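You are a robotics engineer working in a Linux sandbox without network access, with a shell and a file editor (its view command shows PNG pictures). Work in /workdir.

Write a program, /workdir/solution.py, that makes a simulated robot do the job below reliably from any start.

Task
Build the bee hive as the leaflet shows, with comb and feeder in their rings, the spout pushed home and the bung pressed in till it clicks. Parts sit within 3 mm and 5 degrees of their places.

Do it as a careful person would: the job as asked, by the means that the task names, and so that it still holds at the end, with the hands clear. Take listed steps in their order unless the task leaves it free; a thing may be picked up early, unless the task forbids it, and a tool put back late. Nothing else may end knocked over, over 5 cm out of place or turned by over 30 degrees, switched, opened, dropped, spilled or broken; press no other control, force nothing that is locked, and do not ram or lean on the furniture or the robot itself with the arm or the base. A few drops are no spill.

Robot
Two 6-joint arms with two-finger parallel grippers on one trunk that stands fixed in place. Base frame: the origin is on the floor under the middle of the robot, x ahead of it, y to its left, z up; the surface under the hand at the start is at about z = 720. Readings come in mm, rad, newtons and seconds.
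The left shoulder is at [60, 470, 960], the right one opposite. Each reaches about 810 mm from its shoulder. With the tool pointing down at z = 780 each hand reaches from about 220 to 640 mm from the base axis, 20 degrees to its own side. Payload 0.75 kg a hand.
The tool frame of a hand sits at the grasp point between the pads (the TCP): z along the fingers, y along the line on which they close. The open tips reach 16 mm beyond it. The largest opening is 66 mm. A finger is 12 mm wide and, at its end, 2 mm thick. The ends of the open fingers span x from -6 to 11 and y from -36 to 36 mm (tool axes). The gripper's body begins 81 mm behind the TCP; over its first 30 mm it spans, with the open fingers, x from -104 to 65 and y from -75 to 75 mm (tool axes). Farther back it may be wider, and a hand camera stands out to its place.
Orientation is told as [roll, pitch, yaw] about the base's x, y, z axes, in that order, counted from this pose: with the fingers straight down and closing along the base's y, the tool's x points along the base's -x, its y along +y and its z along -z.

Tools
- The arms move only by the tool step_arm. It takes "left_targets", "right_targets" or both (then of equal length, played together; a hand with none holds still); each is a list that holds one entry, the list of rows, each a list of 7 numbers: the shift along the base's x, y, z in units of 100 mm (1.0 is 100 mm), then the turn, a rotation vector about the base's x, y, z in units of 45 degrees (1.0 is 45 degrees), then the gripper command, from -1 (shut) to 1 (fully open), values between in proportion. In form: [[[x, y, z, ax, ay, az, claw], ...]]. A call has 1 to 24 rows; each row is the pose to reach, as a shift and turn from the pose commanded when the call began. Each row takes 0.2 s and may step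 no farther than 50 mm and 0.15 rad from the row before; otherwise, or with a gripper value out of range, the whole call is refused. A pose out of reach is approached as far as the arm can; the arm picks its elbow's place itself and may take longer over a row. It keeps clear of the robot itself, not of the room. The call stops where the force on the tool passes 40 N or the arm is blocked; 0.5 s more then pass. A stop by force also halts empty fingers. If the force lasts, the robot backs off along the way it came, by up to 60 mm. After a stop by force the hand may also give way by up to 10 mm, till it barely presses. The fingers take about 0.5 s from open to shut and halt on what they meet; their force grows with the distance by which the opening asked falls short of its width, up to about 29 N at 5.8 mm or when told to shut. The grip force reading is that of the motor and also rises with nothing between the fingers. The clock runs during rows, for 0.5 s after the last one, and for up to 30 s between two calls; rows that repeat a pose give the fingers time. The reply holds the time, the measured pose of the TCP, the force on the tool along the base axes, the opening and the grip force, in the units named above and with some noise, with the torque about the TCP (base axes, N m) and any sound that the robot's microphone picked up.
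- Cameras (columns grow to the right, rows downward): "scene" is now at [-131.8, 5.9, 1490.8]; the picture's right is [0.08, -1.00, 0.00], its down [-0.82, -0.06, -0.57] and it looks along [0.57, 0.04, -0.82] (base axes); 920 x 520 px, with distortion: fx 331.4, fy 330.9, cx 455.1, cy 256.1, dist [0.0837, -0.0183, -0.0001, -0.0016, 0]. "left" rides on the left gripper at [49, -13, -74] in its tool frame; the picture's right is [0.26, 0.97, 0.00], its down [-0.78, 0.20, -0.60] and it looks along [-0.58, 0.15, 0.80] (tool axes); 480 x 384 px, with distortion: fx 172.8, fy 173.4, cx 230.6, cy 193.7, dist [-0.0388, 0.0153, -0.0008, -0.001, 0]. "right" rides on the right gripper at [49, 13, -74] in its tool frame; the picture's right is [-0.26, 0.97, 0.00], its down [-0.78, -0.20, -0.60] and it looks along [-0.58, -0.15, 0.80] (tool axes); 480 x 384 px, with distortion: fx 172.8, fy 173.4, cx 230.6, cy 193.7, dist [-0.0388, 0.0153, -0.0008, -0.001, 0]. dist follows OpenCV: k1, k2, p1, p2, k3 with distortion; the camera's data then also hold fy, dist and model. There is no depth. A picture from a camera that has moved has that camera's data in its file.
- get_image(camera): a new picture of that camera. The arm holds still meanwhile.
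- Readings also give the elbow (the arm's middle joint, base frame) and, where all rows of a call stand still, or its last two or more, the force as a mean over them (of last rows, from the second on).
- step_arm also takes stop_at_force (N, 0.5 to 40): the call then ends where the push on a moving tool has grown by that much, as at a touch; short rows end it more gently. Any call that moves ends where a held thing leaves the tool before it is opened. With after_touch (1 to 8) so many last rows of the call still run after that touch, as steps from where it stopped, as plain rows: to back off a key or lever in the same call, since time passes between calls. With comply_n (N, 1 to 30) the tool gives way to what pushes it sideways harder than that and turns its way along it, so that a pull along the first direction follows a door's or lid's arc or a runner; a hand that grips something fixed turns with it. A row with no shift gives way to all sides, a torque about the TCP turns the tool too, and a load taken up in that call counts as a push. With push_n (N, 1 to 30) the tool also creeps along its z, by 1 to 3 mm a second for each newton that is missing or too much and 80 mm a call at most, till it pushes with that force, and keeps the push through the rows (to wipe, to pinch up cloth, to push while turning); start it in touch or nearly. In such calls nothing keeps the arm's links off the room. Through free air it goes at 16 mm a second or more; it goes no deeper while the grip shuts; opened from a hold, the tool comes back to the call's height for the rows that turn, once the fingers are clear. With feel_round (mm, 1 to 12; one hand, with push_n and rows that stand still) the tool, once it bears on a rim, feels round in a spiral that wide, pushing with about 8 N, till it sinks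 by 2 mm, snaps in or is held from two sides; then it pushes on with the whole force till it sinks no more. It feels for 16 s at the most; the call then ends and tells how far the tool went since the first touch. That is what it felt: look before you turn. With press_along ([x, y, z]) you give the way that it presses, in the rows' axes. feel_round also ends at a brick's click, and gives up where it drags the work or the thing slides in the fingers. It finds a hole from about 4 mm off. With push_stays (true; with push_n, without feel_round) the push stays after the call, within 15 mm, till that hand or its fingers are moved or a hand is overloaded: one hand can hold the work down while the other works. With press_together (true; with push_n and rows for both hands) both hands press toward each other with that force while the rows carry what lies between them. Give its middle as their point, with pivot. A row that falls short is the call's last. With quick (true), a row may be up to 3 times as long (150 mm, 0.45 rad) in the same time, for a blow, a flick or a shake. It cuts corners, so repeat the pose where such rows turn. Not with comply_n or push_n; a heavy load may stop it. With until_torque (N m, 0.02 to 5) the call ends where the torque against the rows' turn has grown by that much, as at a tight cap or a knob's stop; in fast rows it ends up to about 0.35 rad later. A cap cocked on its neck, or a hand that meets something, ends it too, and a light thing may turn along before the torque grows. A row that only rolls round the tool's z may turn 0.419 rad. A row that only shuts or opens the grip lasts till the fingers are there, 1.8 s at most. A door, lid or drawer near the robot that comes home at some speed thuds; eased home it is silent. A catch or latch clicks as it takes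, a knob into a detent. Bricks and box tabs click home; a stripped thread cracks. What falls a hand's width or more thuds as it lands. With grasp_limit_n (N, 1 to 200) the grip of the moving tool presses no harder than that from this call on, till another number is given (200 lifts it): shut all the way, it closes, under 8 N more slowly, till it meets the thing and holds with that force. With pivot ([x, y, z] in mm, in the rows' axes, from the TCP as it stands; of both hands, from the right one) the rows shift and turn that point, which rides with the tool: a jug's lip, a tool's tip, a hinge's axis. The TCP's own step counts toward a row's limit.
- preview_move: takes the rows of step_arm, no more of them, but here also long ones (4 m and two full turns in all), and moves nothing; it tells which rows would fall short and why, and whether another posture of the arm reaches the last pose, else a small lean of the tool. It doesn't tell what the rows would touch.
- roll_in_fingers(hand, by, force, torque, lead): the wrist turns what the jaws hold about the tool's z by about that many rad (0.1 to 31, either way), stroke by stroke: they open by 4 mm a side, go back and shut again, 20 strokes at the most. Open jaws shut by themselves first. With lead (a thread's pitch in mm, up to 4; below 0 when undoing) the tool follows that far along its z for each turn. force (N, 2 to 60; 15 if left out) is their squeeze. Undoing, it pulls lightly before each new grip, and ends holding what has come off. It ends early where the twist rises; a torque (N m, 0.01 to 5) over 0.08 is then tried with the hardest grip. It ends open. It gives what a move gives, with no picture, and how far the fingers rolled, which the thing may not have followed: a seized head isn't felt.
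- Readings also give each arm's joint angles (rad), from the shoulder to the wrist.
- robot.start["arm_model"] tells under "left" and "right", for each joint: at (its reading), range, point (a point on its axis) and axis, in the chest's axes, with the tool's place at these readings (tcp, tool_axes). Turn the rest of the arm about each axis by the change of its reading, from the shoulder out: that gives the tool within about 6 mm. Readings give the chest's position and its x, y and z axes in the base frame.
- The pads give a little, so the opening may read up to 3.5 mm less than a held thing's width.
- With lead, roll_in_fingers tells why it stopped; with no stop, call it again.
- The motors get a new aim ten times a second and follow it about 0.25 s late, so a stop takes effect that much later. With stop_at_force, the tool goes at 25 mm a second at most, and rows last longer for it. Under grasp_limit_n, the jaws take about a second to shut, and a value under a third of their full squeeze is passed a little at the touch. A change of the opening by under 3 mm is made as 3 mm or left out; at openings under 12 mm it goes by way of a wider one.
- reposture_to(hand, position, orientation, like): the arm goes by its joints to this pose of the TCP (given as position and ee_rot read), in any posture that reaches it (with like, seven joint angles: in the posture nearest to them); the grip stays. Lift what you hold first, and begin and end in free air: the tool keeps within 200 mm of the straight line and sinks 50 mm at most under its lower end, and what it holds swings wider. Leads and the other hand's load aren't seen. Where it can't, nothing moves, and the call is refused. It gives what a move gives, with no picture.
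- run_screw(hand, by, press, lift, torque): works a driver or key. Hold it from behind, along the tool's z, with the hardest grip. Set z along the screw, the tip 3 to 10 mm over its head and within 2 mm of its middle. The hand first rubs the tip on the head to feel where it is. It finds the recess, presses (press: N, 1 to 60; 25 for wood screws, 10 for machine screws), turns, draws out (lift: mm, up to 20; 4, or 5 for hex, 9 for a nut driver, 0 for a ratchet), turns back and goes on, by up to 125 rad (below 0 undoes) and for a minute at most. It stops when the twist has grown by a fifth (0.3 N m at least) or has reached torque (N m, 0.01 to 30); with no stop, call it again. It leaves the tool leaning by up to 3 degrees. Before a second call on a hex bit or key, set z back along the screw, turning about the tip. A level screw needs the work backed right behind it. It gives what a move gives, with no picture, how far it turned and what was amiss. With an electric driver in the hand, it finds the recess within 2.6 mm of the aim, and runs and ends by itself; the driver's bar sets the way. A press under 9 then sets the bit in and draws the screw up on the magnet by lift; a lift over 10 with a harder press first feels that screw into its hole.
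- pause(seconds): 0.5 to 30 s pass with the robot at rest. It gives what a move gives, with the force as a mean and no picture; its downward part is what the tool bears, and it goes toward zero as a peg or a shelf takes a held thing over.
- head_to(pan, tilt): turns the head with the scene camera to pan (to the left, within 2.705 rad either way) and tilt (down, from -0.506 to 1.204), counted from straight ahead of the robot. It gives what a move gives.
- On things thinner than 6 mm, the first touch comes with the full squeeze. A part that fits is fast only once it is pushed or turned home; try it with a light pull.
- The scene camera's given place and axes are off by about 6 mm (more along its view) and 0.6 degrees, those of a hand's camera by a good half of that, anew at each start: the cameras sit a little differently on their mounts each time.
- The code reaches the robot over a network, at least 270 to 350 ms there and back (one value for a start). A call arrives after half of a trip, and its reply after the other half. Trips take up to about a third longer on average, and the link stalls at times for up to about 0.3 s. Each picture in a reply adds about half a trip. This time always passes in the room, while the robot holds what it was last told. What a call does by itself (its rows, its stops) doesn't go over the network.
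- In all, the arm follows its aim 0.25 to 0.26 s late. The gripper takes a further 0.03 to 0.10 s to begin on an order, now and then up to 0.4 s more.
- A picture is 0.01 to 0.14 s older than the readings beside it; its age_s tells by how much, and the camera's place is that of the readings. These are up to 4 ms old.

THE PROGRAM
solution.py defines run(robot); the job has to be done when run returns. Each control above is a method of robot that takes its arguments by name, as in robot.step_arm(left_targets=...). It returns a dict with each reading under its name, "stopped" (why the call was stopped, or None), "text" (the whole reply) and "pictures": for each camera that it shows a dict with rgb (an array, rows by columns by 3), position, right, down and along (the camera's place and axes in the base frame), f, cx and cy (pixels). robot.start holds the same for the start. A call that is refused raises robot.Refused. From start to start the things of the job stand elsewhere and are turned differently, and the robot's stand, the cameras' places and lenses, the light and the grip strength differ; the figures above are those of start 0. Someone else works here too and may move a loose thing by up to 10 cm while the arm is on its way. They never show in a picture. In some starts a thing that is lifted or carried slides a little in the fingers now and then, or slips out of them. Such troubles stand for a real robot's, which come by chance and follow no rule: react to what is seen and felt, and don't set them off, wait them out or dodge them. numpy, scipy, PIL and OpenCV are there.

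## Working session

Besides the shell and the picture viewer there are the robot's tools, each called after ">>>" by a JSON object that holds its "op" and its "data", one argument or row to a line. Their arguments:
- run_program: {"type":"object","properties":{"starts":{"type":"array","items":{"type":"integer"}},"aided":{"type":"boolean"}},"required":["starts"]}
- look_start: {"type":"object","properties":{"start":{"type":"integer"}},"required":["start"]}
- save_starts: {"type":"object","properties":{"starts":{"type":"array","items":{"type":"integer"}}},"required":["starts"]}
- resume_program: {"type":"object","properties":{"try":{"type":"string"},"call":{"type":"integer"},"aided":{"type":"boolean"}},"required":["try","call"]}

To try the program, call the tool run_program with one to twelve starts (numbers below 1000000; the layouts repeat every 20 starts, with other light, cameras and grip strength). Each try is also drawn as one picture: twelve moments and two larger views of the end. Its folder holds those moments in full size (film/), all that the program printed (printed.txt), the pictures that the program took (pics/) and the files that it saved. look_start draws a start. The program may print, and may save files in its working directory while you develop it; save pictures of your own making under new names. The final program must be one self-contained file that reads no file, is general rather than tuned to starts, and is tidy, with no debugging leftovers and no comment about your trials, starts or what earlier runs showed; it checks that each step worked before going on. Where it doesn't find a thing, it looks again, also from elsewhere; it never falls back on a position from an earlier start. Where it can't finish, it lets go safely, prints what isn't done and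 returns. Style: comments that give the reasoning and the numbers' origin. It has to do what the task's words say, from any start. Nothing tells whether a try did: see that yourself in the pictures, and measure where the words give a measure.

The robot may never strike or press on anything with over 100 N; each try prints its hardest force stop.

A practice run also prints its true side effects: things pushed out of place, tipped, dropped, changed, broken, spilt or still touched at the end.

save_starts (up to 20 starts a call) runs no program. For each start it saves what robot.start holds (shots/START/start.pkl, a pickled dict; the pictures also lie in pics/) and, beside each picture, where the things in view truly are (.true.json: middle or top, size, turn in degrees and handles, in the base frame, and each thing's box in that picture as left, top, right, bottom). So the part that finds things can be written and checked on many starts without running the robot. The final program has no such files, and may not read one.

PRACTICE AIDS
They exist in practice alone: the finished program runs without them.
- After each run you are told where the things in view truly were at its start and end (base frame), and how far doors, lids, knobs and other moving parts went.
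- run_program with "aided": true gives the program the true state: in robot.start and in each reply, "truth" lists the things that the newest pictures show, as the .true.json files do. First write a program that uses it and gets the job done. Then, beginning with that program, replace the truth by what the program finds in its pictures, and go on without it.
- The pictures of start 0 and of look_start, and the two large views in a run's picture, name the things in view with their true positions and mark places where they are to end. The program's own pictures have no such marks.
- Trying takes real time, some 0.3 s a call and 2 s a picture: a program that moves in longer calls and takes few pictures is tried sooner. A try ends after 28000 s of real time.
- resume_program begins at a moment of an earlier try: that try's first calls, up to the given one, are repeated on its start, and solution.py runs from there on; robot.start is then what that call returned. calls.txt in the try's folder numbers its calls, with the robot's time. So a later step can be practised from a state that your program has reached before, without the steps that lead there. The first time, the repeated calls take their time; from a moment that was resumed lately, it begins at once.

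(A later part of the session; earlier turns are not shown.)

```bash
cd /workdir/dev; cat mk.py wrap.py ed.py lib.py rp.py fs.py; cat ../runs/015_start7/notes.txt | grep -v " scene "
```

```text
"""mk.py [last step] [run first-step] [exp.py]: builds solution.py with the dev wrapper"""
import sys,glob,pickle,base64,zlib
src=''.join(open(f).read() for f in sorted(glob.glob('/workdir/src/[a-z]_*.py')))
exp=open('/workdir/dev/'+sys.argv.pop()).read() if sys.argv[-1].endswith('.py') and len(sys.argv)>1 else ''
last=int(sys.argv[1]) if len(sys.argv)>1 else 99; first=0; state=''; call=0
if len(sys.argv)>2:
    first=int(sys.argv[3]); d=glob.glob(f'/workdir/runs/{sys.argv[2]}*')[0]
    e=[e for e in pickle.load(open(d+'/log.pkl','rb')) if e['kind']=='state' and e['step']==first][0]
    state=base64.b64encode(zlib.compress(e['state'])).decode(); call=e['n']; print('resume',d.split('/')[-1],'call',call)
open('/workdir/solution.py','w').write(src+exp+f'\nLAST={last}; FIRST={first}; CALL0={call}; STATE={state!r}\n'+open('/workdir/dev/wrap.py').read())


# ======== development wrapper
import sys, pickle, time, traceback, base64, zlib
np.set_printoptions(precision=2, suppress=True, linewidth=200)
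LOG = []; NOTE = []; CALLS = [CALL0]
def note(*a):
    NOTE.append('[%d] ' % CALLS[0] + ' '.join(('%.2f' % x) if isinstance(x, float) else str(x) for x in a))
class Tap:
    def __init__(s, r): s.r = r; s.start = r.start; s.Refused = r.Refused
    def __getattr__(s, k):
        f = getattr(s.r, k)
        def g(**kw):
            rep = f(**kw); CALLS[0] += 1
            LOG.append(dict(kind='call', n=CALLS[0], f=k, kw=kw, rep={a: b for a, b in rep.items() if a != 'pictures'}))
            if k == 'get_image': LOG[-1]['pic'] = {a: b for a, b in rep['pictures'][kw['camera']].items() if a != 'rgb'}
            for l in rep['text'].split('\n'):
                if any(w in l.lower() for w in ('sound', 'click', 'thud', 'heard', 'microph')): note('SOUND', l[:200])
            if rep.get('stopped'): note('STOPPED', rep['stopped'])
            return rep
        return g
def _spy(cls, name, after):
    f = getattr(cls, name)
    def g(self, *a, **k):
        r = f(self, *a, **k); after(self, r, *a, **k); return r
    setattr(cls, name, g)
_last = {}
_spy(Sight, 'fit', lambda s, r, *a: r[3] >= _last.get('met', 0) and _last.update(met=r[3], T=r[0], share=s.edges(r[0])[1], score=s.match(r[0], 0)[0]))
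_upd = World.update
def upd(self, measure, R, gate=np.inf):
    r, H = measure(); _last['chi'] = float(r @ np.linalg.solve(H @ self.P @ H.T + R, r)); _last['r'] = r
    return _upd(self, measure, R, gate)
World.update = upd
_trk = World.track
def trk(self, pic, name):
    _last.clear(); LOG.append(dict(kind='track', n=CALLS[0], name=name, cam=pic.camera, world=pickle.dumps(self.__dict__)))
    ok = _trk(self, pic, name); r = _last.get('r', np.zeros(6)); LOG[-1].update(ok=ok, T=_last.get('T'))
    note('  track', pic.camera, name, 'ok' if ok else 'FAIL', 'met %.2f sc %.2f sh %.2f chi %.0f' % (_last['met'], _last['score'], _last['share'], _last.get('chi', -1)), 'r', np.round(r[:3], 1), np.round(r[3:] / DEG, 1))
    return ok
World.track = trk
_spy(World, 'search', lambda s, r, pic, name, *a: note('  search', pic.camera, name, [(round(float(x), 2), F[:2, 3].round().tolist()) for x, F in r[:2]]))
_spy(Rig, 'settle', lambda s, r, side, T, *a, **k: note('  settle', side, r, (s.world.pose(side)[:3, 3] - T[:3, 3]).round(1)))
_spy(Rig, 'grip', lambda s, r, side, *a, **k: note('grip', side, a, s.world.opening[side], s.reply[side + '_gripper_force']))
_spy(Job, 'plan', lambda s, r, name, *a, **k: note('plan', name, r[0], 'G', r[1][:3, 3].round(), 'z', r[1][:3, 2], 'goal', r[2][:3, 3].round()))
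_spy(Job, 'plan_drag', lambda s, r, *a: note('drag', r[0], 'z', r[1][:3, 2], 'to', r[2][-1][:3, 3].round(), heading(r[2][0][:3, 0]), heading(r[2][-1][:3, 0])))
_miss = miss
def miss(name, T, goal):
    r = _miss(name, T, goal); note('  miss', name, r[0].round(1), float(r[1])); return r
_drv = Rig.drive
def drv(self, side, path, *a, **k):
    e = dict(kind='drive', n=CALLS[0], side=side, q0=self.world.q[side].copy(), aim0=self.aim[side].copy(), trim=self.trim[side].copy(), path=path - self.world.error(side), held=self.held(side), free=(a[0] if a else k.get('free', True)))
    try: return _drv(self, side, path, *a, **k)
    finally: e.update(q1=self.world.q[side].copy(), aim1=self.aim[side].copy()); LOG.append(e)
Rig.drive = drv
_cmd = Rig.command
def cmd(self, side, commands, *a, **k):
    e = dict(kind='cmd', n=CALLS[0], side=side, q0=self.world.q[side].copy(), aim=self.aim[side].copy(), trim=self.trim[side].copy(), commands=np.array(commands), held=self.held(side))
    try: return _cmd(self, side, commands, *a, **k)
    finally: e['q1'] = self.world.q[side].copy(); LOG.append(e)
Rig.command = cmd
_sb = Setback.__init__
def sb(self, *a): note('SETBACK', *a); Exception.__init__(self, *a)
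Setback.__init__ = sb
_steps = Job.steps
def steps(self):
    out = []
    for i, f in enumerate(_steps(self)):
        def g(f=f, i=i):
            if i > LAST: raise KeyboardInterrupt
            LOG.append(dict(kind='state', n=CALLS[0], step=i, state=pickle.dumps({k: (v.__dict__ if k == 'world' else v) for k, v in self.__dict__.items() if k not in ('robot', 'reply')})))
            note('=== step', i, getattr(f, '__name__', None) or f.args, 't=%.0f cpu=%.0f' % (self.reply['t'], time.process_time())); return f()
        if i >= FIRST: out.append(g)
    return out
Job.steps = steps
if STATE:
    def init(self, robot):
        d = pickle.loads(zlib.decompress(base64.b64decode(STATE))); w = World(); w.__dict__ = d.pop('world'); self.__dict__.update(d); self.world = w; self.robot = robot; self.reply = robot.start
    Job.__init__ = init
_run = run
def run(robot):
    t0 = time.time()
    try: _run(Tap(robot))
    except KeyboardInterrupt: pass
    except Exception: note(traceback.format_exc()[-1500:] if not isinstance(sys.exc_info()[1], Setback) else 'END ' + str(sys.exc_info()[1]))
    open('notes.txt', 'w').write('\n'.join(NOTE) + '\n'); pickle.dump(LOG, open('log.pkl', 'wb'))
    print('real %.0f s, cpu %.0f s, calls %d' % (time.time() - t0, time.process_time(), CALLS[0]), '|', NOTE[-1][-300:])
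def sub(f,a,b,n=1):
    p='/workdir/'+(f if '/' in f else 'src/'+f); s=open(p).read(); assert s.count(a)>=1 and (n==0 or s.count(a)==n),(f,s.count(a),a[:60]); open(p,'w').write(s.replace(a,b))
def span(f,a,b,new):
    p='/workdir/'+(f if '/' in f else 'src/'+f); s=open(p).read(); i=s.index(a); j=s.index(b,i) if b else len(s); open(p,'w').write(s[:i]+new+s[j:])
import glob,pickle,json,os,sys,time
src=''.join(open(f).read() for f in sorted(glob.glob('/workdir/src/[a-z]_*.py')))
open('/workdir/dev/built.py','w').write(src)
from built import *
from show import grid as montage
np.set_printoptions(precision=2,suppress=True,linewidth=170)
NAMES={'hive lid':'lid','blue brood frame':'blue frame','green riser frame':'green frame','yellow honey frame':'first yellow frame','hive floor':'floor','brood board':'first board','honey board':'second board','wax comb':'comb','orange feeder':'feeder','entrance spout':'spout','cork bung':'bung'}
def true_poses(things):
    out={}
    for t in things:
        n=NAMES.get(t['name'])
        if n is None: continue
        if n in out: n='second yellow frame'
        T=pose(p=t['centre'])@turn(Z,t['yaw'])
        if n=='spout': T=T@turn(X,90)@shift(0,0,-22)
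        else: T=T@shift(0,15 if n=='floor' else 0,-t['size'][2]/2)
        out[n]=T
    return out
def shot(s):
    st=pickle.load(open(f'/workdir/shots/{s}/start.pkl','rb'))
    return st,true_poses(json.load(open(f'/workdir/shots/{s}/pics/000_scene.true.json'))['things'])
def overlay(pic,items,s=2,im=None):
    im=cv2.resize(pic.rgb[:,:,::-1].astype(np.uint8),None,fx=s,fy=s,interpolation=cv2.INTER_CUBIC) if im is None else im
    for sight,T in items:
        for u in pic.pixels(apply(T,sight.edges(T)[0][:,:3])): cv2.circle(im,tuple(int(round(a*8)) for a in (u+.5)*s-.5),6,(0,255,0),-1,cv2.LINE_AA,3)
    return im
def read_pose(rep,side):
    r,p,y=rep[side+'_ee_rot']; return pose(rot(Z*y)@rot(Y*p)@rot(X*r),rep[side+'_position'])@DOWN
def world_of(st):
    w=World()
    for side in SIDES:
        T=read_pose(st,side); w.read(side,inverse(side,T)); w.opening[side]=st[side+'_opening']
        w.put(side+' camera',side,inv(T)@Picture(side,st['pictures'][side]).told,spread(3,.35))
    return w
class Run:
    def __init__(s,run):
        s.dir=sorted(glob.glob(f'/workdir/runs/{run}*'))[0]; s.log=pickle.load(open(s.dir+'/log.pkl','rb'))
        calls=[e for e in s.log if e['kind']=='call' and 'pic' in e]
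        files=[f for f in sorted(glob.glob(s.dir+'/pics/*.png'),key=lambda f:int(os.path.basename(f).split('_')[0])) if not os.path.basename(f).startswith('000_')]
        files=files[len(files)-len(calls):]
        s.pics={e['n']:(e,f) for e,f in zip(calls,files)}
        s.tracks=[e for e in s.log if e['kind']=='track']
    def pic(s,n):
        e,f=s.pics[n]; p=Picture(e['kw']['camera'],dict(e['pic'],rgb=cv2.imread(f)[:,:,::-1])); p.prepare(); return p
    def world(s,e):
        w=World(); w.__dict__=pickle.loads(e['world']); return w
def crop(im,uv,s,size=400):
    c=(uv.min(0)+uv.max(0))/2*s; h=max((uv.max(0)-uv.min(0)).max()*s*.6,70)
    M=np.array([[size/2/h,0,size/2-c[0]*size/2/h],[0,size/2/h,size/2-c[1]*size/2/h]])
    return cv2.warpAffine(im,M,(size,size),flags=cv2.INTER_AREA)
"""rp.py run n[:name] ... : replays tracks; red = prior, green = result"""
from lib import *
R=Run(sys.argv[1]); full='-f' in sys.argv; tiles=[]
for a in [a for a in sys.argv[2:] if a!='-f']:
    n,_,nm=a.partition(':'); p=R.pic(int(n))
    for e in R.tracks:
        if e['n']==int(n) and nm in e['name']:
            w=R.world(e); name=e['name']; cam=p.camera+' camera'; T0=w.relative(cam,name)[0]; ok=w.track(p,name); T=w.relative(cam,name)[0]; si=w.sight(p,name)
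            if not ok and e['T'] is not None: T=e['T']
            pts=p.pixels(apply(T,SHAPES[name].skin)); pts=pts[p.within(pts)]
            if len(pts)==0: continue
            c=(pts.min(0)+pts.max(0))/2; h=max((pts.max(0)-pts.min(0)).max()*.6,25); size=480
            if full: c=p.size/2; h=p.size[0]/2; size=720
            k=size/2/h; M=np.array([[k,0,size/2-c[0]*k],[0,k,size/2-c[1]*k]])
            im=cv2.warpAffine(p.rgb[:,:,::-1].astype(np.uint8),M,(size,size),flags=cv2.INTER_CUBIC)
            for TT,col in ((T0,(0,0,255)),(T,(0,255,0))):
                for u in p.pixels(apply(TT,si.edges(TT)[0][:,:3])): cv2.circle(im,tuple(int(round(x*8)) for x in M@np.r_[u,1]),9,col,-1,cv2.LINE_AA,3)
            cv2.putText(im,f'{n} {p.camera} {name} {ok}',(4,16),0,.5,(255,255,255),1); tiles.append(im)
k=2 if full else 3
while len(tiles)%k and len(tiles)>k: tiles.append(tiles[0]*0)
cv2.imwrite('/workdir/dev/v.png',np.vstack([np.hstack(tiles[i:i+k]) for i in range(0,len(tiles),k)]))
"""shape refinement: make(p) -> Shape with edges in a fixed order"""
from lib import *
def views(runs,name,cams=SIDES,only_ok=True):
    out=[]
    for r in runs:
        R=Run(r)
        for e in R.tracks:
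            if e['name'].endswith(name) and e['cam'] in cams and (e['ok'] or not only_ok):
                w=R.world(e); p=R.pic(e['n']); c=p.camera+' camera'; T0=w.relative(c,e['name'])[0]
                out.append([p,w.sight(p,e['name']).blockers,e['T'] if e['ok'] else T0,T0,w.doubt(c,e['name']),r+':%d'%e['n']])
    return out
def merit(shape,V,tight=False):
    tot=0
    for v in V:
        s=Sight(v[0],shape,v[1]); T,_,_,met=s.fit(v[3] if tight else v[2],v[4]*2+spread(.3,.3),(3,2,1.5,1.5)); tot+=met
    return tot/len(V)
def climb(make,p,step,V,n,tight=False,seed=0):
    rng=np.random.default_rng(seed); p=np.array(p,float); best=merit(make(p),V,tight)
    for k in range(n):
        q=p+np.array(step)*rng.normal(size=len(p))*(rng.random(len(p))<.35)*(1-.85*k/n); m=merit(make(q),V,tight)
        if m>best: p,best=q,m
    return p,best
def show(shape,V,tight=False,k=4,size=420):
    tiles=[]
    for v in V:
        p=v[0]; s=Sight(p,shape,v[1]); T,_,_,met=s.fit(v[3] if tight else v[2],v[4]*2+spread(.3,.3),(3,2,1.5,1.5)); pts=p.pixels(apply(T,s.edges(T)[0][:,:3]))
        c=(pts.min(0)+pts.max(0))/2; h=max((pts.max(0)-pts.min(0)).max()*.58,20); z=size/2/h; M=np.array([[z,0,size/2-c[0]*z],[0,z,size/2-c[1]*z]])
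        im=cv2.warpAffine((np.clip(p.rgb[:,:,::-1]/230,0,1)**.7*255).astype(np.uint8),M,(size,size),flags=cv2.INTER_CUBIC)
        for u in pts: cv2.circle(im,tuple(int(round(x*8)) for x in M@np.r_[u,1]),8,(0,255,0),-1,cv2.LINE_AA,3)
        cv2.putText(im,'%s %.2f'%(v[5],met),(4,16),0,.5,(255,255,255),1); tiles.append(im)
    while len(tiles)%k: tiles.append(tiles[0]*0)
    cv2.imwrite('/workdir/dev/v.png',np.vstack([np.hstack(tiles[i:i+k]) for i in range(0,len(tiles),k)]))
[0] === step 0 survey t=0 cpu=0
[2]   track left left ok met 0.84 sc 0.55 sh 1.00 chi 5 r [-0.8 -4.3  5. ] [0.2 0.2 0.2]
[3]   track right right ok met 0.75 sc 0.45 sh 1.00 chi 2 r [-2.2  1.5  0.4] [ 0.4 -0.1 -0.3]
[8]   track left blue frame ok met 0.67 sc 0.27 sh 0.94 chi 5 r [ -8.3 -13.3  -2.8] [-1.6 -1.7  6.4]
[10]   track left green frame ok met 0.63 sc 0.68 sh 0.97 chi 5 r [ 2.7  3.4 -0.3] [-0.6 -0.5  0.1]
[12]   track left floor ok met 0.58 sc 0.76 sh 0.91 chi 3 r [-0.3  1.7 -0.6] [-0.2  0.7  0.3]
[15]   track left comb ok met 0.32 sc 0.57 sh 1.00 chi 10 r [-0.9  1.6 -1.9] [-1.7 -0.7  9.7]
[18]   track left spout ok met 0.44 sc 0.46 sh 1.00 chi 5 r [-0.8  2.2  0.5] [4.7 0.2 2.8]
[21]   track right lid ok met 0.58 sc 0.76 sh 0.99 chi 3 r [2.  9.9 1.6] [ 0.9 -1.1 -2.5]
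[23]   track right first yellow frame ok met 0.63 sc 0.36 sh 0.96 chi 1 r [2.5 1.6 0.1] [-0.2 -0.6 -0.5]
[25]   track right second yellow frame ok met 0.62 sc 0.72 sh 0.98 chi 2 r [-0.5 -2.5  0.1] [-0.5  0.1 -0.4]
[27]   track right floor ok met 0.59 sc 0.54 sh 0.98 chi 2 r [-0.6 -1.7 -0.1] [ 0.  -0.4 -0.2]
[29]   track right feeder ok met 0.80 sc 0.67 sh 1.00 chi 5 r [ 1.4 -0.4  4.2] [ 0.4 -0.1 -0.9]
[32]   track right bung ok met 0.51 sc 0.56 sh 1.00 chi 5 r [ 1.8 -1.  -2.1] [ -0.4  -1.1 -12.9]
[35] === step 1 clear_site t=95 cpu=15
[36] === step 2 lay_floor t=95 cpu=15
[36]   miss floor [-78.8  37.6   0. ] 173.91
[36] drag right z [ 0.26  0.22 -0.94] to [423. -33. 720.] 28.80 -101.63
[38]   track right floor ok met 0.57 sc 0.42 sh 0.58 chi 33 r [-1.2 -0.   2.2] [ 0.3  1.4 -0.1]
[43]   settle right True [ 0.5 -0.1 -3. ]
[45] grip right (0, 200) 2.10 33.10
[48] grip right (22,) 22.00 0.10
[50]   track right floor ok met 0.59 sc 0.55 sh 0.59 chi 16 r [8.3 0.2 0.8] [-0.2  1.3  5.1]
[50]   miss floor [-6.   1.1  0.1] 48.55
[50] drag right z [-0. -0. -1.] to [417. -42. 720.] -96.56 -145.11
[53]   track right floor ok met 0.61 sc 0.69 sh 0.64 chi 6 r [-1.3 -1.7 -0.5] [-0.7 -0.4  0.1]
[54]   settle right True [-0.6 -0.2 -2.4]
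[56] grip right (0, 200) 4.20 33.00
[58] grip right (22,) 22.00 0.00
[60]   track right floor ok met 0.53 sc 0.64 sh 0.63 chi 14 r [-1.2 -6.9 -0.4] [-0.8  0.1 21.1]
[60]   miss floor [-3.4 -4.8 -0. ] 20.60
[60] drag right z [-0. -0. -1.] to [417. -42. 720.] -124.51 -145.11
[62]   track right floor ok met 0.56 sc 0.68 sh 0.65 chi 8 r [ 0.6 -1.2  0.4] [-0.7 -0.8  0.1]
[63]   settle right True [-0.5 -0.7 -2.8]
[65] grip right (0, 200) 4.20 33.60
[67] grip right (22,) 22.00 0.00
[69]   track right floor ok met 0.57 sc 0.68 sh 0.64 chi 20 r [-0.3 -2.6  0.3] [-1.8 -1.3  2.6]
[69]   miss floor [-1.1 -1.6  0. ] 2.88
[71] === step 3 ('comb',) t=169 cpu=17
[71] plan comb left G [ 0. -0. 23.] z [ 0.32 -0.12 -0.94] goal [417. -40. 746.]
[73]   track left comb ok met 0.30 sc 0.43 sh 1.00 chi 1 r [ 0.3 -0.3 -0.8] [ 0.4 -0.4 21.9]
[74]   settle left True [-0.9  0.  -1.4]
[75]   settle left True [ 0.4 -0.1 -0.6]
[76] grip left (0, 200) 47.20 33.40
[80]   track left floor ok met 0.49 sc 0.17 sh 0.34 chi 12 r [-1.2  1.4  0.7] [-0.1  1.   1.1]
[80]   track left comb ok met 0.28 sc 0.33 sh 0.88 chi 1 r [-0.3  0.7 -0.1] [ 1.7  2.7 26. ]
[81]   track right floor ok met 0.53 sc 0.53 sh 0.82 chi 16 r [ 0.6 -0.2 -2.4] [ 0.6  0.1 -1. ]
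[81]   track right comb ok met 0.27 sc 0.35 sh 0.70 chi 5 r [ 1.3 -1.1  0.3] [ 1.3 -0.5  7.3]
[88]   settle left False [ 1.3 -0.5  1.9]
[89]   track right floor ok met 0.57 sc 0.61 sh 0.75 chi 5 r [-0.9 -0.5 -0.3] [ 0.1  0.1 -0.2]
[89]   track right comb ok met 0.27 sc 0.32 sh 0.69 chi 7 r [ 0.7 -1.2 -0.1] [0.8 0.4 4.3]
[95]   settle left False [ 1.  -0.2  0.7]
[96]   miss comb [-1.2  0.9  0.6] 0.51
[97]   miss comb [-1.   0.7  0.6] 0.40
[98]   track right floor ok met 0.56 sc 0.58 sh 0.75 chi 1 r [-0.5 -0.4 -0.4] [ 0.   0.  -0.2]
[98]   track right comb ok met 0.40 sc 0.38 sh 0.68 chi 18 r [ 1.7 -0.4  1.3] [-4.2 -5.7 -7. ]
[98]   miss comb [-0.2  1.3  1.4] 5.35
[99] grip left (60,) 60.20 0.10
[101]   track left floor ok met 0.48 sc 0.35 sh 0.54 chi 3 r [-1.8  0.4  0.4] [0.1 0.1 0.2]
[101]   track left comb ok met 0.27 sc 0.45 sh 0.93 chi 13 r [0.9 2.  2.4] [ 4.8 -5.2  9.3]
[102]   track right floor ok met 0.54 sc 0.54 sh 0.85 chi 10 r [-1.1  0.7 -0.5] [ 0.2 -0.   0.1]
[102]   track right comb FAIL met 0.21 sc 0.26 sh 0.98 chi -1 r [0. 0. 0.] [0. 0. 0.]
[102]   miss comb [ 1.7 -1.   0.6] 8.67
[102] SETBACK the comb is 2.1 mm and 9 degrees off
[102] END the comb is 2.1 mm and 9 degrees off
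```

```bash
cd /workdir/dev; cat mock.py mock.sh; cat f3.py
```

```text
from lib import *
import built,traceback
from scipy.spatial.transform import Rotation as Rot
def layout(s):
    st,W=shot(s)
    for c in ('left','right'):
        for n,T in true_poses(json.load(open(f'/workdir/shots/{s}/pics/000_{c}.true.json'))['things']).items():
            if n not in W and 'yellow' not in n: W[n]=T
    for n in W:
        if 'frame' in n or n=='lid': W[n][2,3]=np.clip(W[n][2,3],720,728)
    return st,W
class Fake:
    class Refused(Exception): pass
    def __init__(s,st): s.start=st; s.T={h:read_pose(st,h) for h in SIDES}; s.o={h:66. for h in SIDES}; s.t=0; s.n=0; s.width=10; s.pics=0; s.low=1e9
    def rep(s):
        r=dict(stopped=None,text='click',t=s.t); s.n+=1
        for h in SIDES:
            r[h+'_position']=s.T[h][:3,3]; r[h+'_ee_rot']=Rot.from_matrix((s.T[h]@inv(DOWN))[:3,:3]).as_euler('xyz'); r[h+'_opening']=s.o[h]
            q=inverse(h,s.T[h]); r[h+'_joint angles']=np.insert(q,2,0); r[h+'_wrist_force']=r[h+'_mean force']=np.zeros(3); r[h+'_gripper_force']=0
        return r
    def head_to(s,**k): return s.rep()
    def pause(s,**k): return s.rep()
    def step_arm(s,**k):
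        for h in SIDES:
            rows=k.get(h+'_targets')
            if rows:
                A=s.T[h]; last=A; assert len(rows[0])<=24
                for r in rows[0]:
                    T=pose(rot(np.array(r[3:6])*45*DEG)@A[:3,:3],A[:3,3]+100*np.array(r[:3])); x=twist(inv(last)@T); assert norm(x[:3])<50 and norm(x[3:])<.15,x; last=T; s.t+=.2
                    assert -1<=r[6]<=1
                s.T[h]=last; o=(r[6]+1)*33; s.o[h]=s.width if o==0 else o; s.t+=.8
        return s.rep()
class Pic:
    def __init__(s,c): s.camera=c
class Si:
    def match(s,*a): return (1,None)
    def edges(s,*a): return (None,1)
def go(s,verbose=False):
    st,W=layout(s)
    if len(W)<12: print(s,'incomplete',set(SHAPES)-set(W))
    built.slack=lambda s,q:(np.zeros(6),np.full(6,1e-9)); bot=Fake(st)
    def pic(self,c): bot.pics+=1; return Pic(c)
    Rig.picture=pic; World.track=lambda self,p,n:True; World.sight=lambda *a:Si(); World.stand=lambda *a:True
    job=Job(bot); job.world.put('scene camera',None,np.eye(4),spread(1,1))
    for n,T in W.items(): job.world.put(n,None,T,spread(1,1))
    job.world.search=lambda *a,**k:[]
    co=Job.close_on
    def close_on(side,name,G,width,*a,**k):
        bot.width=width; out.append('%s:%s%d'%(name[:3] if 'yel' not in name else 'yel',side[0],np.degrees(np.arccos(-(job.world.pose(name)@G)[2,2])).round())); r=co(job,side,name,G,width,*a,**k); return r
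    job.close_on=close_on; out=[]; t0=time.time()
    extra(job,bot)
    for i,step in enumerate(job.steps()):
        nm=getattr(step,'args',[None])[0]
        if nm in SHAPES and nm not in W: job.world.put(nm,'floor',SEATS[nm],spread(1,1)); job.built.append(nm); continue
        try: step(); job.overview()
        except Exception as e:
            out.append('FAIL %s %s'%(i,e if isinstance(e,Setback) and not verbose else traceback.format_exc()[-900:])); break
        if i==0: job.world.P*=1e-3
    print(s,'cpu %.0f sim %.0f calls %d pics %d'%(time.time()-t0,bot.t,bot.n,bot.pics),' '.join(out),flush=True)
def extra(job,bot): pass
if __name__=='__main__':
    for s in map(int,sys.argv[1:]): go(s,len(sys.argv)==2)
export OMP_NUM_THREADS=1 OPENBLAS_NUM_THREADS=1; python3 mock.py 0 1 2 3 4 5 6 7 8 9 > o1 2>&1 & sleep 1; python3 mock.py 10 11 12 13 14 15 16 17 18 19 > o2 2>&1; wait; cat o1 o2
from fs import *
import built
V=views(['015','011'],'floor'); V=[v for v in V if v[5] not in ('011:47',)]; print(len(V))
def make(p):
    ri,ro,rh,t,hx,yb,yf,px,pr,ph=p; built.PEG_X,built.PEG_R,built.PEG_H=px,pr,ph
    solids, edges, cones = pegs(FLOOR_H)
    plate = box(-hx, hx, -yf, yb, 26-t, FLOOR_H)
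    solids += [plate, box(-HALF + 6, HALF - 6, -HALF - 25, HALF - 5, 0, 13)]
    edges += [box_edges(plate, 5)] + ring_edges(ri,ro,26,26+rh)
    top = grid((-52, -38, 38, 52), (-65, -40, -15, 20, 50), [FLOOR_H])
    return Shape(solids, edges, [('wood', spots(top, Z))], cones, range(0, 180, 9), (180,))
p0=[27.4,31.4,3.5,13,62.5,62.5,92.5,53.5,4,11]
print(merit(SHAPES['floor'],V),merit(make(p0),V))
p,m=climb(make,p0,[.4,.4,.5,.7,0,.3,.4,.3,.2,.6],V,160); print(p,m)
show(make(p),V[0:16:2],size=460)
```

```bash
cd /workdir/dev; cat > d8.py <<'E'
from lib import *
R=Run(sys.argv[1]); a,b=int(sys.argv[2]),int(sys.argv[3])
for e in R.log:
    if e['kind']=='drive' and a<=e['n']<=b:
        s=e['side']; want=e['path'][-1]
        print(e['n'],s[0],'want',((want-e['q0'])*1e3).round(1),'got',((e['q1']-e['q0'])*1e3).round(1),'lag',((e['aim1']-e['q1'])*1e3).round(1)[:3],'err',(forward(s,e['q1'])[:3,3]-forward(s,want)[:3,3]).round(1))
E
python3 d8.py 015 76 98
```

```text
76 l want [  0.  -50.8   3.1  -1.4  47.7   1.7] got [  1.3 -46.6   2.2  -3.5  47.1   7.6] lag [  4.3 -40.3  -3. ] err [-0.5 -0.3 -2.1]
77 r want [ 397.  1175.4 -193.7 1426.3 -625.3 -919.9] got [ 395.5 1180.8 -193.1 1418.2 -621.8 -922.7] lag [  7.5  -8.8 -22.5] err [-1.9 -1.3 -3.1]
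78 l want [ 630.7  137.9 -346.6   49.8  218.3 -136.6] got [ 637.8  136.9 -336.2   50.7  206.6 -139.1] lag [ -1.3  -6.9 -17.3] err [-4.  -1.9 -2.2]
81 l want [ -19.5   -8.3   77.    57.3 -121.8  -55.7] got [ -18.9   -2.2   62.1   45.5 -109.6  -47.4] lag [ -8.3 -42.9   4.2] err [ 1.4 -0.4  0.3]
82 l want [ 0.   0.   0.   7.1  6.1 -2.8] got [-1.8 -0.2  0.5 12.8  4.9 -9.7] lag [ -6.1 -39.2  -5.4] err [0.4 0.1 0.1]
83 l want [ 0.   0.   0.   1.9  1.  -0.2] got [-0.5 -2.   2.4  5.4  2.9 -1.4] lag [ -5.6 -37.3  -7.8] err [-0.6  0.4  0.3]
84 l want [ 0.   0.   0.  -1.2 -3.5 -1.1] got [-0.3  0.8 -2.2 -5.7 -1.9  1.9] lag [ -5.3 -38.   -5.5] err [0.7 0.3 0.1]
85 l want [ 0.   0.   0.   5.2  1.3 -3.6] got [-0.  -1.1  2.   8.4  3.8 -4. ] lag [ -5.3 -36.9  -7.6] err [-0.9  0.4 -0.1]
86 l want [ 0.   0.   0.  -2.8 -4.5  0. ] got [-0.5 -0.9  1.  -4.  -4.1 -1.6] lag [ -4.8 -36.   -8.6] err [0.2 0.5 0.1]
87 l want [  0.    0.    6.4   4.7 -11.3  -1.9] got [-0.4  0.7 -2.6  0.9 -3.  -1.3] lag [ -4.4 -36.6   4.1] err [ 1.1 -0.6  2. ]
89 l want [ 0.   0.   0.   2.5  5.3 -2. ] got [ 0.2  0.3 -0.1  8.1  0.6 -4.8] lag [ -4.6 -36.9  -1.2] err [-0.  -1.2  0.3]
90 l want [ 0.   0.   0.  -6.4  4.7  3.5] got [ 0.6 -1.4  7.4 -8.5 -3.7  3.6] lag [ -5.2 -35.4  -8.8] err [-0.2  0.5 -1.1]
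91 l want [ 0.   0.   0.   1.2 -2.2  0.5] got [-0.8 -1.2  1.8  2.4 -5.7  0.6] lag [ -4.4 -34.2 -10.6] err [0.5 0.  0.4]
92 l want [ 0.   0.   0.   2.4  2.  -3.5] got [-0.4 -0.1 -0.3  0.6 -1.5 -0.9] lag [ -4.  -34.  -10.4] err [ 0.9 -0.3  0.4]
93 l want [ 0.   0.   0.   3.3  4.2 -4. ] got [-0.2 -0.8  1.2  0.2 -0.4 -0.4] lag [ -3.7 -33.2 -11.7] err [ 0.9 -0.1  0.3]
94 l want [ 0.   0.   0.   4.2  3.5 -4.6] got [ 0.  -0.2 -0.  -0.   0.2  0. ] lag [ -3.7 -33.  -11.7] err [ 0.9 -0.1  0.3]
95 l want [  1.5   8.    9.7   1.3 -20.5  -1.6] got [  0.3  11.4   5.5   0.8 -10.5  -5.2] lag [  4.4 -12.6   2.5] err [-0.3  1.2 -1.4]
96 l want [  0.7   2.5   3.4   3.7 -14.5  -2.9] got [-0.2 -0.2  1.1  2.4 -2.3 -5. ] lag [ 4.1 -6.4  0.6] err [-0.3  1.   1.6]
```

```bash
cd /workdir/dev; cat > t.py <<'E'
from ed import *
sub('b_shapes.py','''    cones are (x, y, r0, z0, r1, z1): their outlines depend on the viewpoint.
''','''    cones are (x, y, r0, z0, r1, z1), domes (x, y, z, r): their outlines depend on the viewpoint.
''')
sub('b_shapes.py','''    def __init__(self, solids, edges, colours, cones=(), yaws=(0,), twins=(), rest=np.eye(4)):
        self.solids, self.edges, self.cones = solids, np.vstack(edges), cones
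''','''    def __init__(self, solids, edges, colours, cones=(), domes=(), yaws=(0,), twins=(), rest=np.eye(4)):
        self.solids, self.edges, self.cones, self.domes = solids, np.vstack(edges), cones, domes
''')
sub('b_shapes.py','''        return rows[~self.body.hide(rows[:, :3], eye)]
''','''        rows = [rows[~self.body.hide(rows[:, :3], eye)]]
        for *centre, r in self.domes:
            across = unit(np.cross(eye - centre, Z))
            up = unit(np.cross(across, eye - centre))
            a = np.linspace(0.3, np.pi - 0.3, 5)[:, None]
            rows.append(np.c_[centre + r * (np.cos(a) * across + np.sin(a) * up),
                              np.cos(a) * up - np.sin(a) * across])
        return np.vstack(rows)
''')
span('b_shapes.py','def pegs(z):','def frame_shape','''def pegs(z):
    """Solids, edges, cones and domes of the two round-topped pegs."""
    xs, neck = (-PEG_X, PEG_X), z + PEG_H - PEG_R
    return ([post(x, 0, PEG_R, z, z + PEG_H) for x in xs], [circle(x, 0, z, PEG_R) for x in xs],
            [(x, 0, PEG_R, z, PEG_R, neck) for x in xs], [(x, 0, neck, PEG_R) for x in xs])


''')
sub('b_shapes.py','solids, edges, cones = pegs(','solids, edges, cones, domes = pegs(',2)
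sub('b_shapes.py','colours, cones, range(0, 90, 9)','colours, cones, domes, range(0, 90, 9)',2)
sub('b_shapes.py',"Z))], cones, range(0, 180, 9)","Z))], cones, domes, range(0, 180, 9)")
sub('b_shapes.py','-HALF - 30, HALF, 13, FLOOR_H)','-HALF - 30, HALF, 14, FLOOR_H)')
sub('b_shapes.py','HALF - 5, 0, 13)]','HALF - 5, 0, 14)]')
sub('b_shapes.py','[circle(0, 0, FLOOR_H + 3.5, r) for r in (27.4, 31.4)]','ring_edges(27, 31, FLOOR_H, FLOOR_H + 5)')
sub('g_job.py','grasp((0, 29.4,','grasp((0, 29,')
sub('g_job.py',"{'comb': 4,","{'comb': 5,")
E
python3 t.py; cat > f4.py <<'E'
from fs import *
import built
for nm,runs in (('floor',['015']),('yellow frame',['015','013_start3','013_start12']),('blue frame',['015','013_start3','013_start12'])):
    V=views(runs,nm); S=SHAPES['first yellow frame' if nm[0]=='y' else nm]; D=S.domes; out=[]
    for dz,dr in ((None,0),(-2,0),(-1,0),(0,0),(1,0),(2,0)):
        S.domes=[] if dz is None else [(x,y,z+dz,r+dr) for x,y,z,r in D]; out.append(merit(S,V))
    S.domes=D; print(nm,len(V),np.round(out,3).tolist())
V=views(['015'],'floor'); tiles=[]
for v in V[2:10]:
    p=v[0]; s=Sight(p,SHAPES['floor'],v[1]); T=s.fit(v[2],spread(1,1))[0]
    for x in (-53.5,53.5):
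        c=p.pixels(apply(T,np.array([x,0,31.5]))); k=220/(26*p.K[0,0]/apply(T,np.array([x,0,31.5]))[2]); M=np.array([[k,0,110-c[0]*k],[0,k,110-c[1]*k]])
        im=cv2.warpAffine(p.rgb[:,:,::-1].astype(np.uint8),M,(220,220),flags=cv2.INTER_CUBIC)
        for u in p.pixels(apply(T,s.edges(T)[0][:,:3])): cv2.circle(im,tuple(int(round(x*8)) for x in M@np.r_[u,1]),9,(0,255,0),-1,cv2.LINE_AA,3)
        tiles.append(im)
cv2.imwrite('v.png',np.vstack([np.hstack(tiles[i:i+4]) for i in range(0,16,4)]))
E
python3 f4.py
```

```text
floor 14 [0.617, 0.602, 0.603, 0.601, 0.606, 0.606]
yellow frame 2 [0.629, 0.621, 0.619, 0.62, 0.624, 0.621]
blue frame 1 [0.666, 0.656, 0.651, 0.65, 0.665, 0.654]
```

View /workdir/dev/v.png

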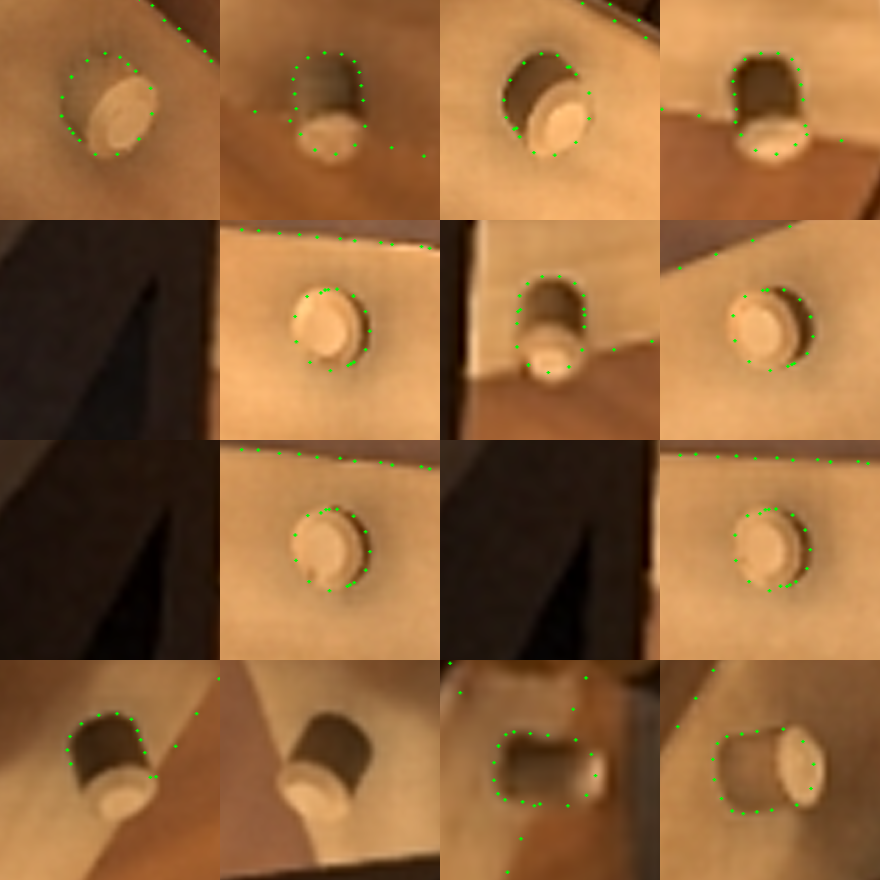

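```bash
cd /workdir/dev; cat > t.py <<'E'
from ed import *
sub('b_shapes.py','''    cones are (x, y, r0, z0, r1, z1), domes (x, y, z, r): their outlines depend on the viewpoint.
''','''    cones are (x, y, r0, z0, r1, z1): their outlines depend on the viewpoint.
''')
sub('b_shapes.py','cones=(), domes=(), ','cones=(), ')
sub('b_shapes.py','self.cones, self.domes = solids, np.vstack(edges), cones, domes','self.cones = solids, np.vstack(edges), cones')
span('b_shapes.py','        rows = [rows[~self.body','\n\ndef pegs','        return rows[~self.body.hide(rows[:, :3], eye)]\n')
span('b_shapes.py','def pegs(z):','def frame_shape','''def pegs(z):
    """Solids, edges and cones of the two pegs, whose tops are chamfered."""
    xs, neck = (-PEG_X, PEG_X), z + PEG_H - 2
    return ([post(x, 0, PEG_R, z, neck) for x in xs] + [post(x, 0, 2.6, neck, z + PEG_H) for x in xs],
            [circle(x, 0, height, PEG_R) for x in xs for height in (z, neck)],
            [(x, 0, PEG_R, z, PEG_R, neck) for x in xs])


''')
sub('b_shapes.py','cones, domes','cones',0)
E
python3 t.py; cat > f4.py <<'E'
from fs import *
import built
V=views(['015'],'floor')
for h in (8,9,10,11,12,13,14):
    built.PEG_H=h; print(h,round(merit(built.floor_shape(),V),3),end='; ')
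built.PEG_H=11
tiles=[]
for v in V[2:4]+V[8:14]:
    p=v[0]; s=Sight(p,SHAPES['floor'],v[1]); T=s.fit(v[2],spread(1,1))[0]
    for x in (-53.5,53.5):
        c=p.pixels(apply(T,np.array([x,0,31.5]))); k=220/(26*p.K[0,0]/apply(T,np.array([x,0,31.5]))[2]); M=np.array([[k,0,110-c[0]*k],[0,k,110-c[1]*k]])
        im=cv2.warpAffine(p.rgb[:,:,::-1].astype(np.uint8),M,(220,220),flags=cv2.INTER_CUBIC)
        for u in p.pixels(apply(T,np.vstack([s.edges(T)[0][:,:3],circle(x,0,37,2.6)[:,:3]]))): cv2.circle(im,tuple(int(round(x*8)) for x in M@np.r_[u,1]),9,(0,255,0),-1,cv2.LINE_AA,3)
        tiles.append(im)
cv2.imwrite('v.png',np.vstack([np.hstack(tiles[i:i+4]) for i in range(0,12,4)]))
E
python3 f4.py; grep -h -A12 '"hive floor"' ../shots/7/pics/000_scene.true.json | tr -d ' \n' | cut -c1-300
```

```text
8 0.581; 9 0.584; 10 0.582; 11 0.586; 12 0.6; 13 0.581; 14 0.57; {"time_s":0.0,"things":[{"name":"hivefloor","centre":[507.0,-41.0,738.0],"size":[125.0,155.0,37.0],"yaw":29.0,"tilt":0,"foot_top_z":[720.0,757.0],"box":[448,183,520,238]},{"name":"waxcomb","centre":[603.0,289.0,744.0],"size":[50.0,50.0,32.0],"yaw":19.0,"tilt":0,"foot_top_z":[728.0,760.0],"box":[360,
```

View /workdir/dev/v.png

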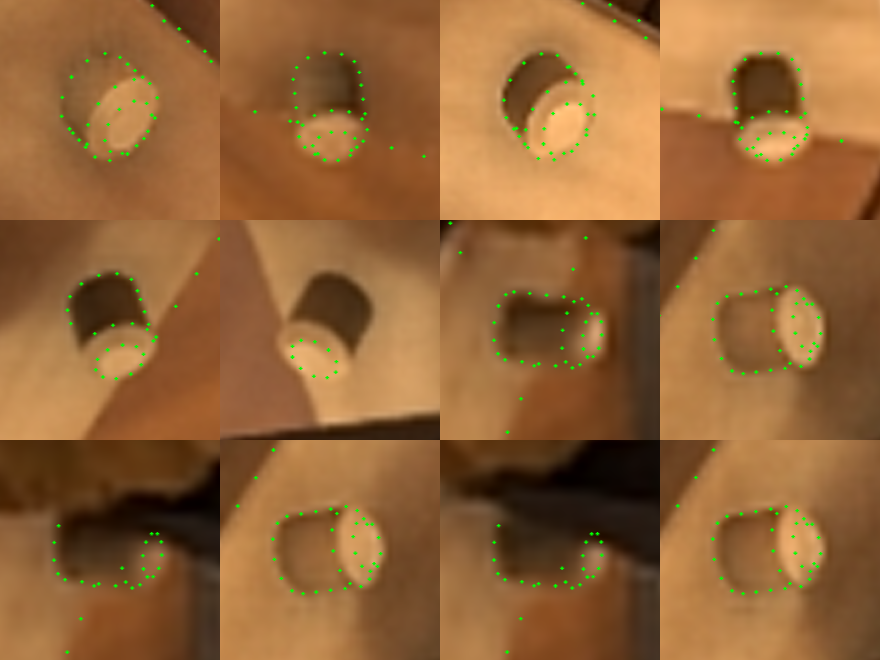

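```bash
cd /workdir/dev; cat > t.py <<'E'
from ed import *
sub('b_shapes.py','z + PEG_H - 2\n','z + PEG_H - 1.4\n')
sub('g_job.py','shape.solids[2:]','shape.solids[-2:]')
sub('b_shapes.py',"[circle(0, 0, 9, 16.5), circle(0, 0, 9, 20)] + [","ring_edges(16.5, 20, 5, 9) + [")
sub('e_world.py','''        bias = (0.15 if picture.camera in SIDES else 0.4) * norm(centre) / picture.K[0, 0]
''','''        bias = (0.15 if picture.camera in SIDES else 0.4) * norm(centre) / picture.K[0, 0]
        bias = np.hypot(bias, 0.25)     # the shapes' own sizes are no surer
''')
sub('e_world.py','''        R += spread(bias, bias / shape.radius / DEG) + np.outer(depth, depth)
''','''        R += spread(bias, (1 + shape.round) * bias / shape.radius / DEG) + np.outer(depth, depth)
''')
sub('f_rig.py','tolerance=(0.4, 0.4, 1.5)','tolerance=(0.7, 0.7, 2)')
sub('f_rig.py','for _ in range(6):\n            now','for _ in range(3):\n            now')
span('g_job.py','        for _ in range(3):\n            self.slide(side, tool(hover), 8)','    def steps','''        for stray in PECKS:
            aim = shift(*stray, 0) @ tool(hover)
            self.slide(side, aim, 8)
            self.see(watcher, name)
            aim = shift(*stray, 0) @ tool(hover)
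            self.settle(side, aim, world.pose(name)[:3, 3])
            for rise in (GUIDE[name] / 2, -1):
                self.slide(side, shift(*stray, 0) @ tool(rise), 3, free=False)
                offset, degrees = miss(name, world.pose(name), world.pose('floor') @ seat)
                if offset[2] > rise + 3.5:
                    break
            world.loosen(name, spread(1.5, 1.5))
            world.loosen('floor', spread((1, 1, 0), (0, 0, 0.5)))
            self.see(watcher, name)
            offset, degrees = miss(name, world.pose(name), world.pose('floor') @ seat)
            if offset[2] < GUIDE[name] - 2.5 and norm(offset[:2]) < 3:
                break
            self.slide(side, shift(0, 0, hover + 2 - offset[2]) @ world.pose(side))
        else:
            raise Setback(f'the {name} does not go into its place')
        self.let_go(side, name, 'floor', above + 5)
        world.loosen('floor', spread((1, 1, 0), (0, 0, 0.5)))
        self.see(side, name)
        self.see(watcher, name)
        if name != 'bung':
            self.confirm(name, seat)

    def confirm(self, name, seat):
        """Takes in that a part sits in its seat, if what was seen allows it."""
        world = self.world
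        if SHAPES[name].round:
            seat = seat @ turn(Z, heading((inv(seat) @ world.local[name])[:3, 0]))
        offset, degrees = miss(name, world.local[name], seat)

        def measure():
            T, J = world.relative('floor', name)
            return twist(inv(T) @ seat), J

        play = spread((1.2, 1.2, 0.3), (0.3, 0.3, 90)) if SHAPES[name].round else spread(0.4, 0.3)
        if np.abs(offset).max() > 3 or not world.update(measure, play, gate=30):
            world.attach(name, None, spread(1, 1))
            raise Setback(f'the {name} is {norm(offset):.1f} mm and {degrees:.0f} degrees off')
        self.built.append(name)

''')
sub('g_job.py','FOUND = 0.2','PECKS = ((0, 0), (0, 0), (1.5, 0), (-1.5, 0), (0, 1.5), (0, -1.5))\nFOUND = 0.2')
E
python3 t.py; python3 mk.py 7
```

```text
(no output)
```

>>> {"op": "run_program", "data": {
  "starts": [7,3],
  "aided": true
}}

```text
start 7: the program ran to its end; ended at 250 s after 106 calls; force stops 0; side effects: none; picture: runs/016_start7/film.png
truly, at the start (base frame, mm): hive floor middle [507.0, -41.0, 738.0], turned 29.0 degrees; wax comb middle [603.0, 289.0, 744.0], turned 19.0 degrees; blue brood frame middle [395.0, 275.0, 763.0], turned -60.0 degrees; entrance spout middle [414.0, 150.0, 739.0], turned -87.0 degrees; green riser frame middle [576.0, 154.0, 756.0], turned -87.0 degrees; yellow honey frame middle [570.0, -235.0, 753.0], turned -90.0 degrees; yellow honey frame middle [412.0, -395.0, 753.0], turned -90.0 degrees; orange feeder middle [345.0, -194.0, 742.0], turned 92.0 degrees; hive lid middle [570.0, -395.0, 744.0], turned -90.0 degrees; cork bung middle [310.0, -392.0, 734.0], turned -150.0 degrees; honey board middle [495.0, -315.0, 735.0], turned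 -90.0 degrees; brood board middle [497.0, 230.0, 735.0], turned -87.0 degrees
truly, at the end (base frame, mm): hive floor middle [404.0, -54.0, 738.0], turned -53.0 degrees; wax comb middle [416.0, -45.0, 762.0], turned -25.0 degrees; blue brood frame middle [395.0, 275.0, 763.0], turned -60.0 degrees; entrance spout middle [414.0, 150.0, 739.0], turned -87.0 degrees; green riser frame middle [576.0, 154.0, 756.0], turned -87.0 degrees; yellow honey frame middle [570.0, -235.0, 753.0], turned -90.0 degrees; yellow honey frame middle [412.0, -395.0, 753.0], turned -90.0 degrees; orange feeder middle [345.0, -194.0, 742.0], turned 92.0 degrees; hive lid middle [570.0, -395.0, 744.0], turned -90.0 degrees; cork bung middle [310.0, -392.0, 734.0], turned -150.0 degrees; brood board middle [497.0, 230.0, 735.0], turned -87.0 degrees; corn mill crank middle [510.0, -729.0, 905.0], turned to -0.0 degrees (shut 0.0, open 360.0); honey board middle [495.0, -315.0, 735.0], turned -90.0 degrees
truly, parts that move: corn mill crank turns from 0 (shut) to 360 (open) degrees: -0 at the start, -0 to -0 on the way, -0 at the end
real 227 s, cpu 25 s, calls 106 | [106] END the blue frame has been moved

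start 3: the program ran to its end; ended at 202 s after 91 calls; force stops 0; side effects: none; picture: runs/016_start3/film.png
truly, at the start (base frame, mm): hive floor middle [496.0, -38.0, 738.0], turned -20.0 degrees; wax comb middle [564.0, 322.0, 744.0], turned -179.0 degrees; blue brood frame middle [440.0, 357.0, 763.0], turned -118.0 degrees; entrance spout middle [399.0, 191.0, 739.0], turned -90.0 degrees; green riser frame middle [561.0, 186.0, 756.0], turned -90.0 degrees; yellow honey frame middle [566.0, -228.0, 753.0], turned -90.0 degrees; yellow honey frame middle [410.0, -327.0, 753.0], turned -96.0 degrees; orange feeder middle [499.0, -491.0, 734.0], turned -118.0 degrees; hive lid middle [565.0, -388.0, 744.0], turned -90.0 degrees; cork bung middle [375.0, -82.0, 734.0], turned 140.0 degrees; brood board middle [486.0, 266.0, 735.0], turned -90.0 degrees; honey board middle [491.0, -307.0, 735.0], turned -90.0 degrees
truly, at the end (base frame, mm): hive floor middle [402.0, -5.0, 738.0], turned -143.0 degrees; wax comb middle [412.0, -17.0, 762.0], turned 139.0 degrees; blue brood frame middle [440.0, 357.0, 763.0], turned -118.0 degrees; entrance spout middle [399.0, 191.0, 739.0], turned -90.0 degrees; green riser frame middle [561.0, 186.0, 756.0], turned -90.0 degrees; yellow honey frame middle [566.0, -228.0, 753.0], turned -90.0 degrees; yellow honey frame middle [410.0, -327.0, 753.0], turned -96.0 degrees; orange feeder middle [499.0, -491.0, 734.0], turned -118.0 degrees; hive lid middle [565.0, -388.0, 744.0], turned -90.0 degrees; cork bung middle [369.0, -191.0, 742.0], turned 140.0 degrees; honey board middle [491.0, -307.0, 735.0], turned -90.0 degrees; brood board middle [486.0, 266.0, 735.0], turned -90.0 degrees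; bee hive leaflet middle [806.0, -2.0, 853.0], turned -94.0 degrees
truly, parts that move: corn mill crank turns from 0 (shut) to 360 (open) degrees: -0 at the start, -0 to -0 on the way, -0 at the end
real 181 s, cpu 21 s, calls 91 | [91] END the comb is 5.3 mm and 10 degrees off
```

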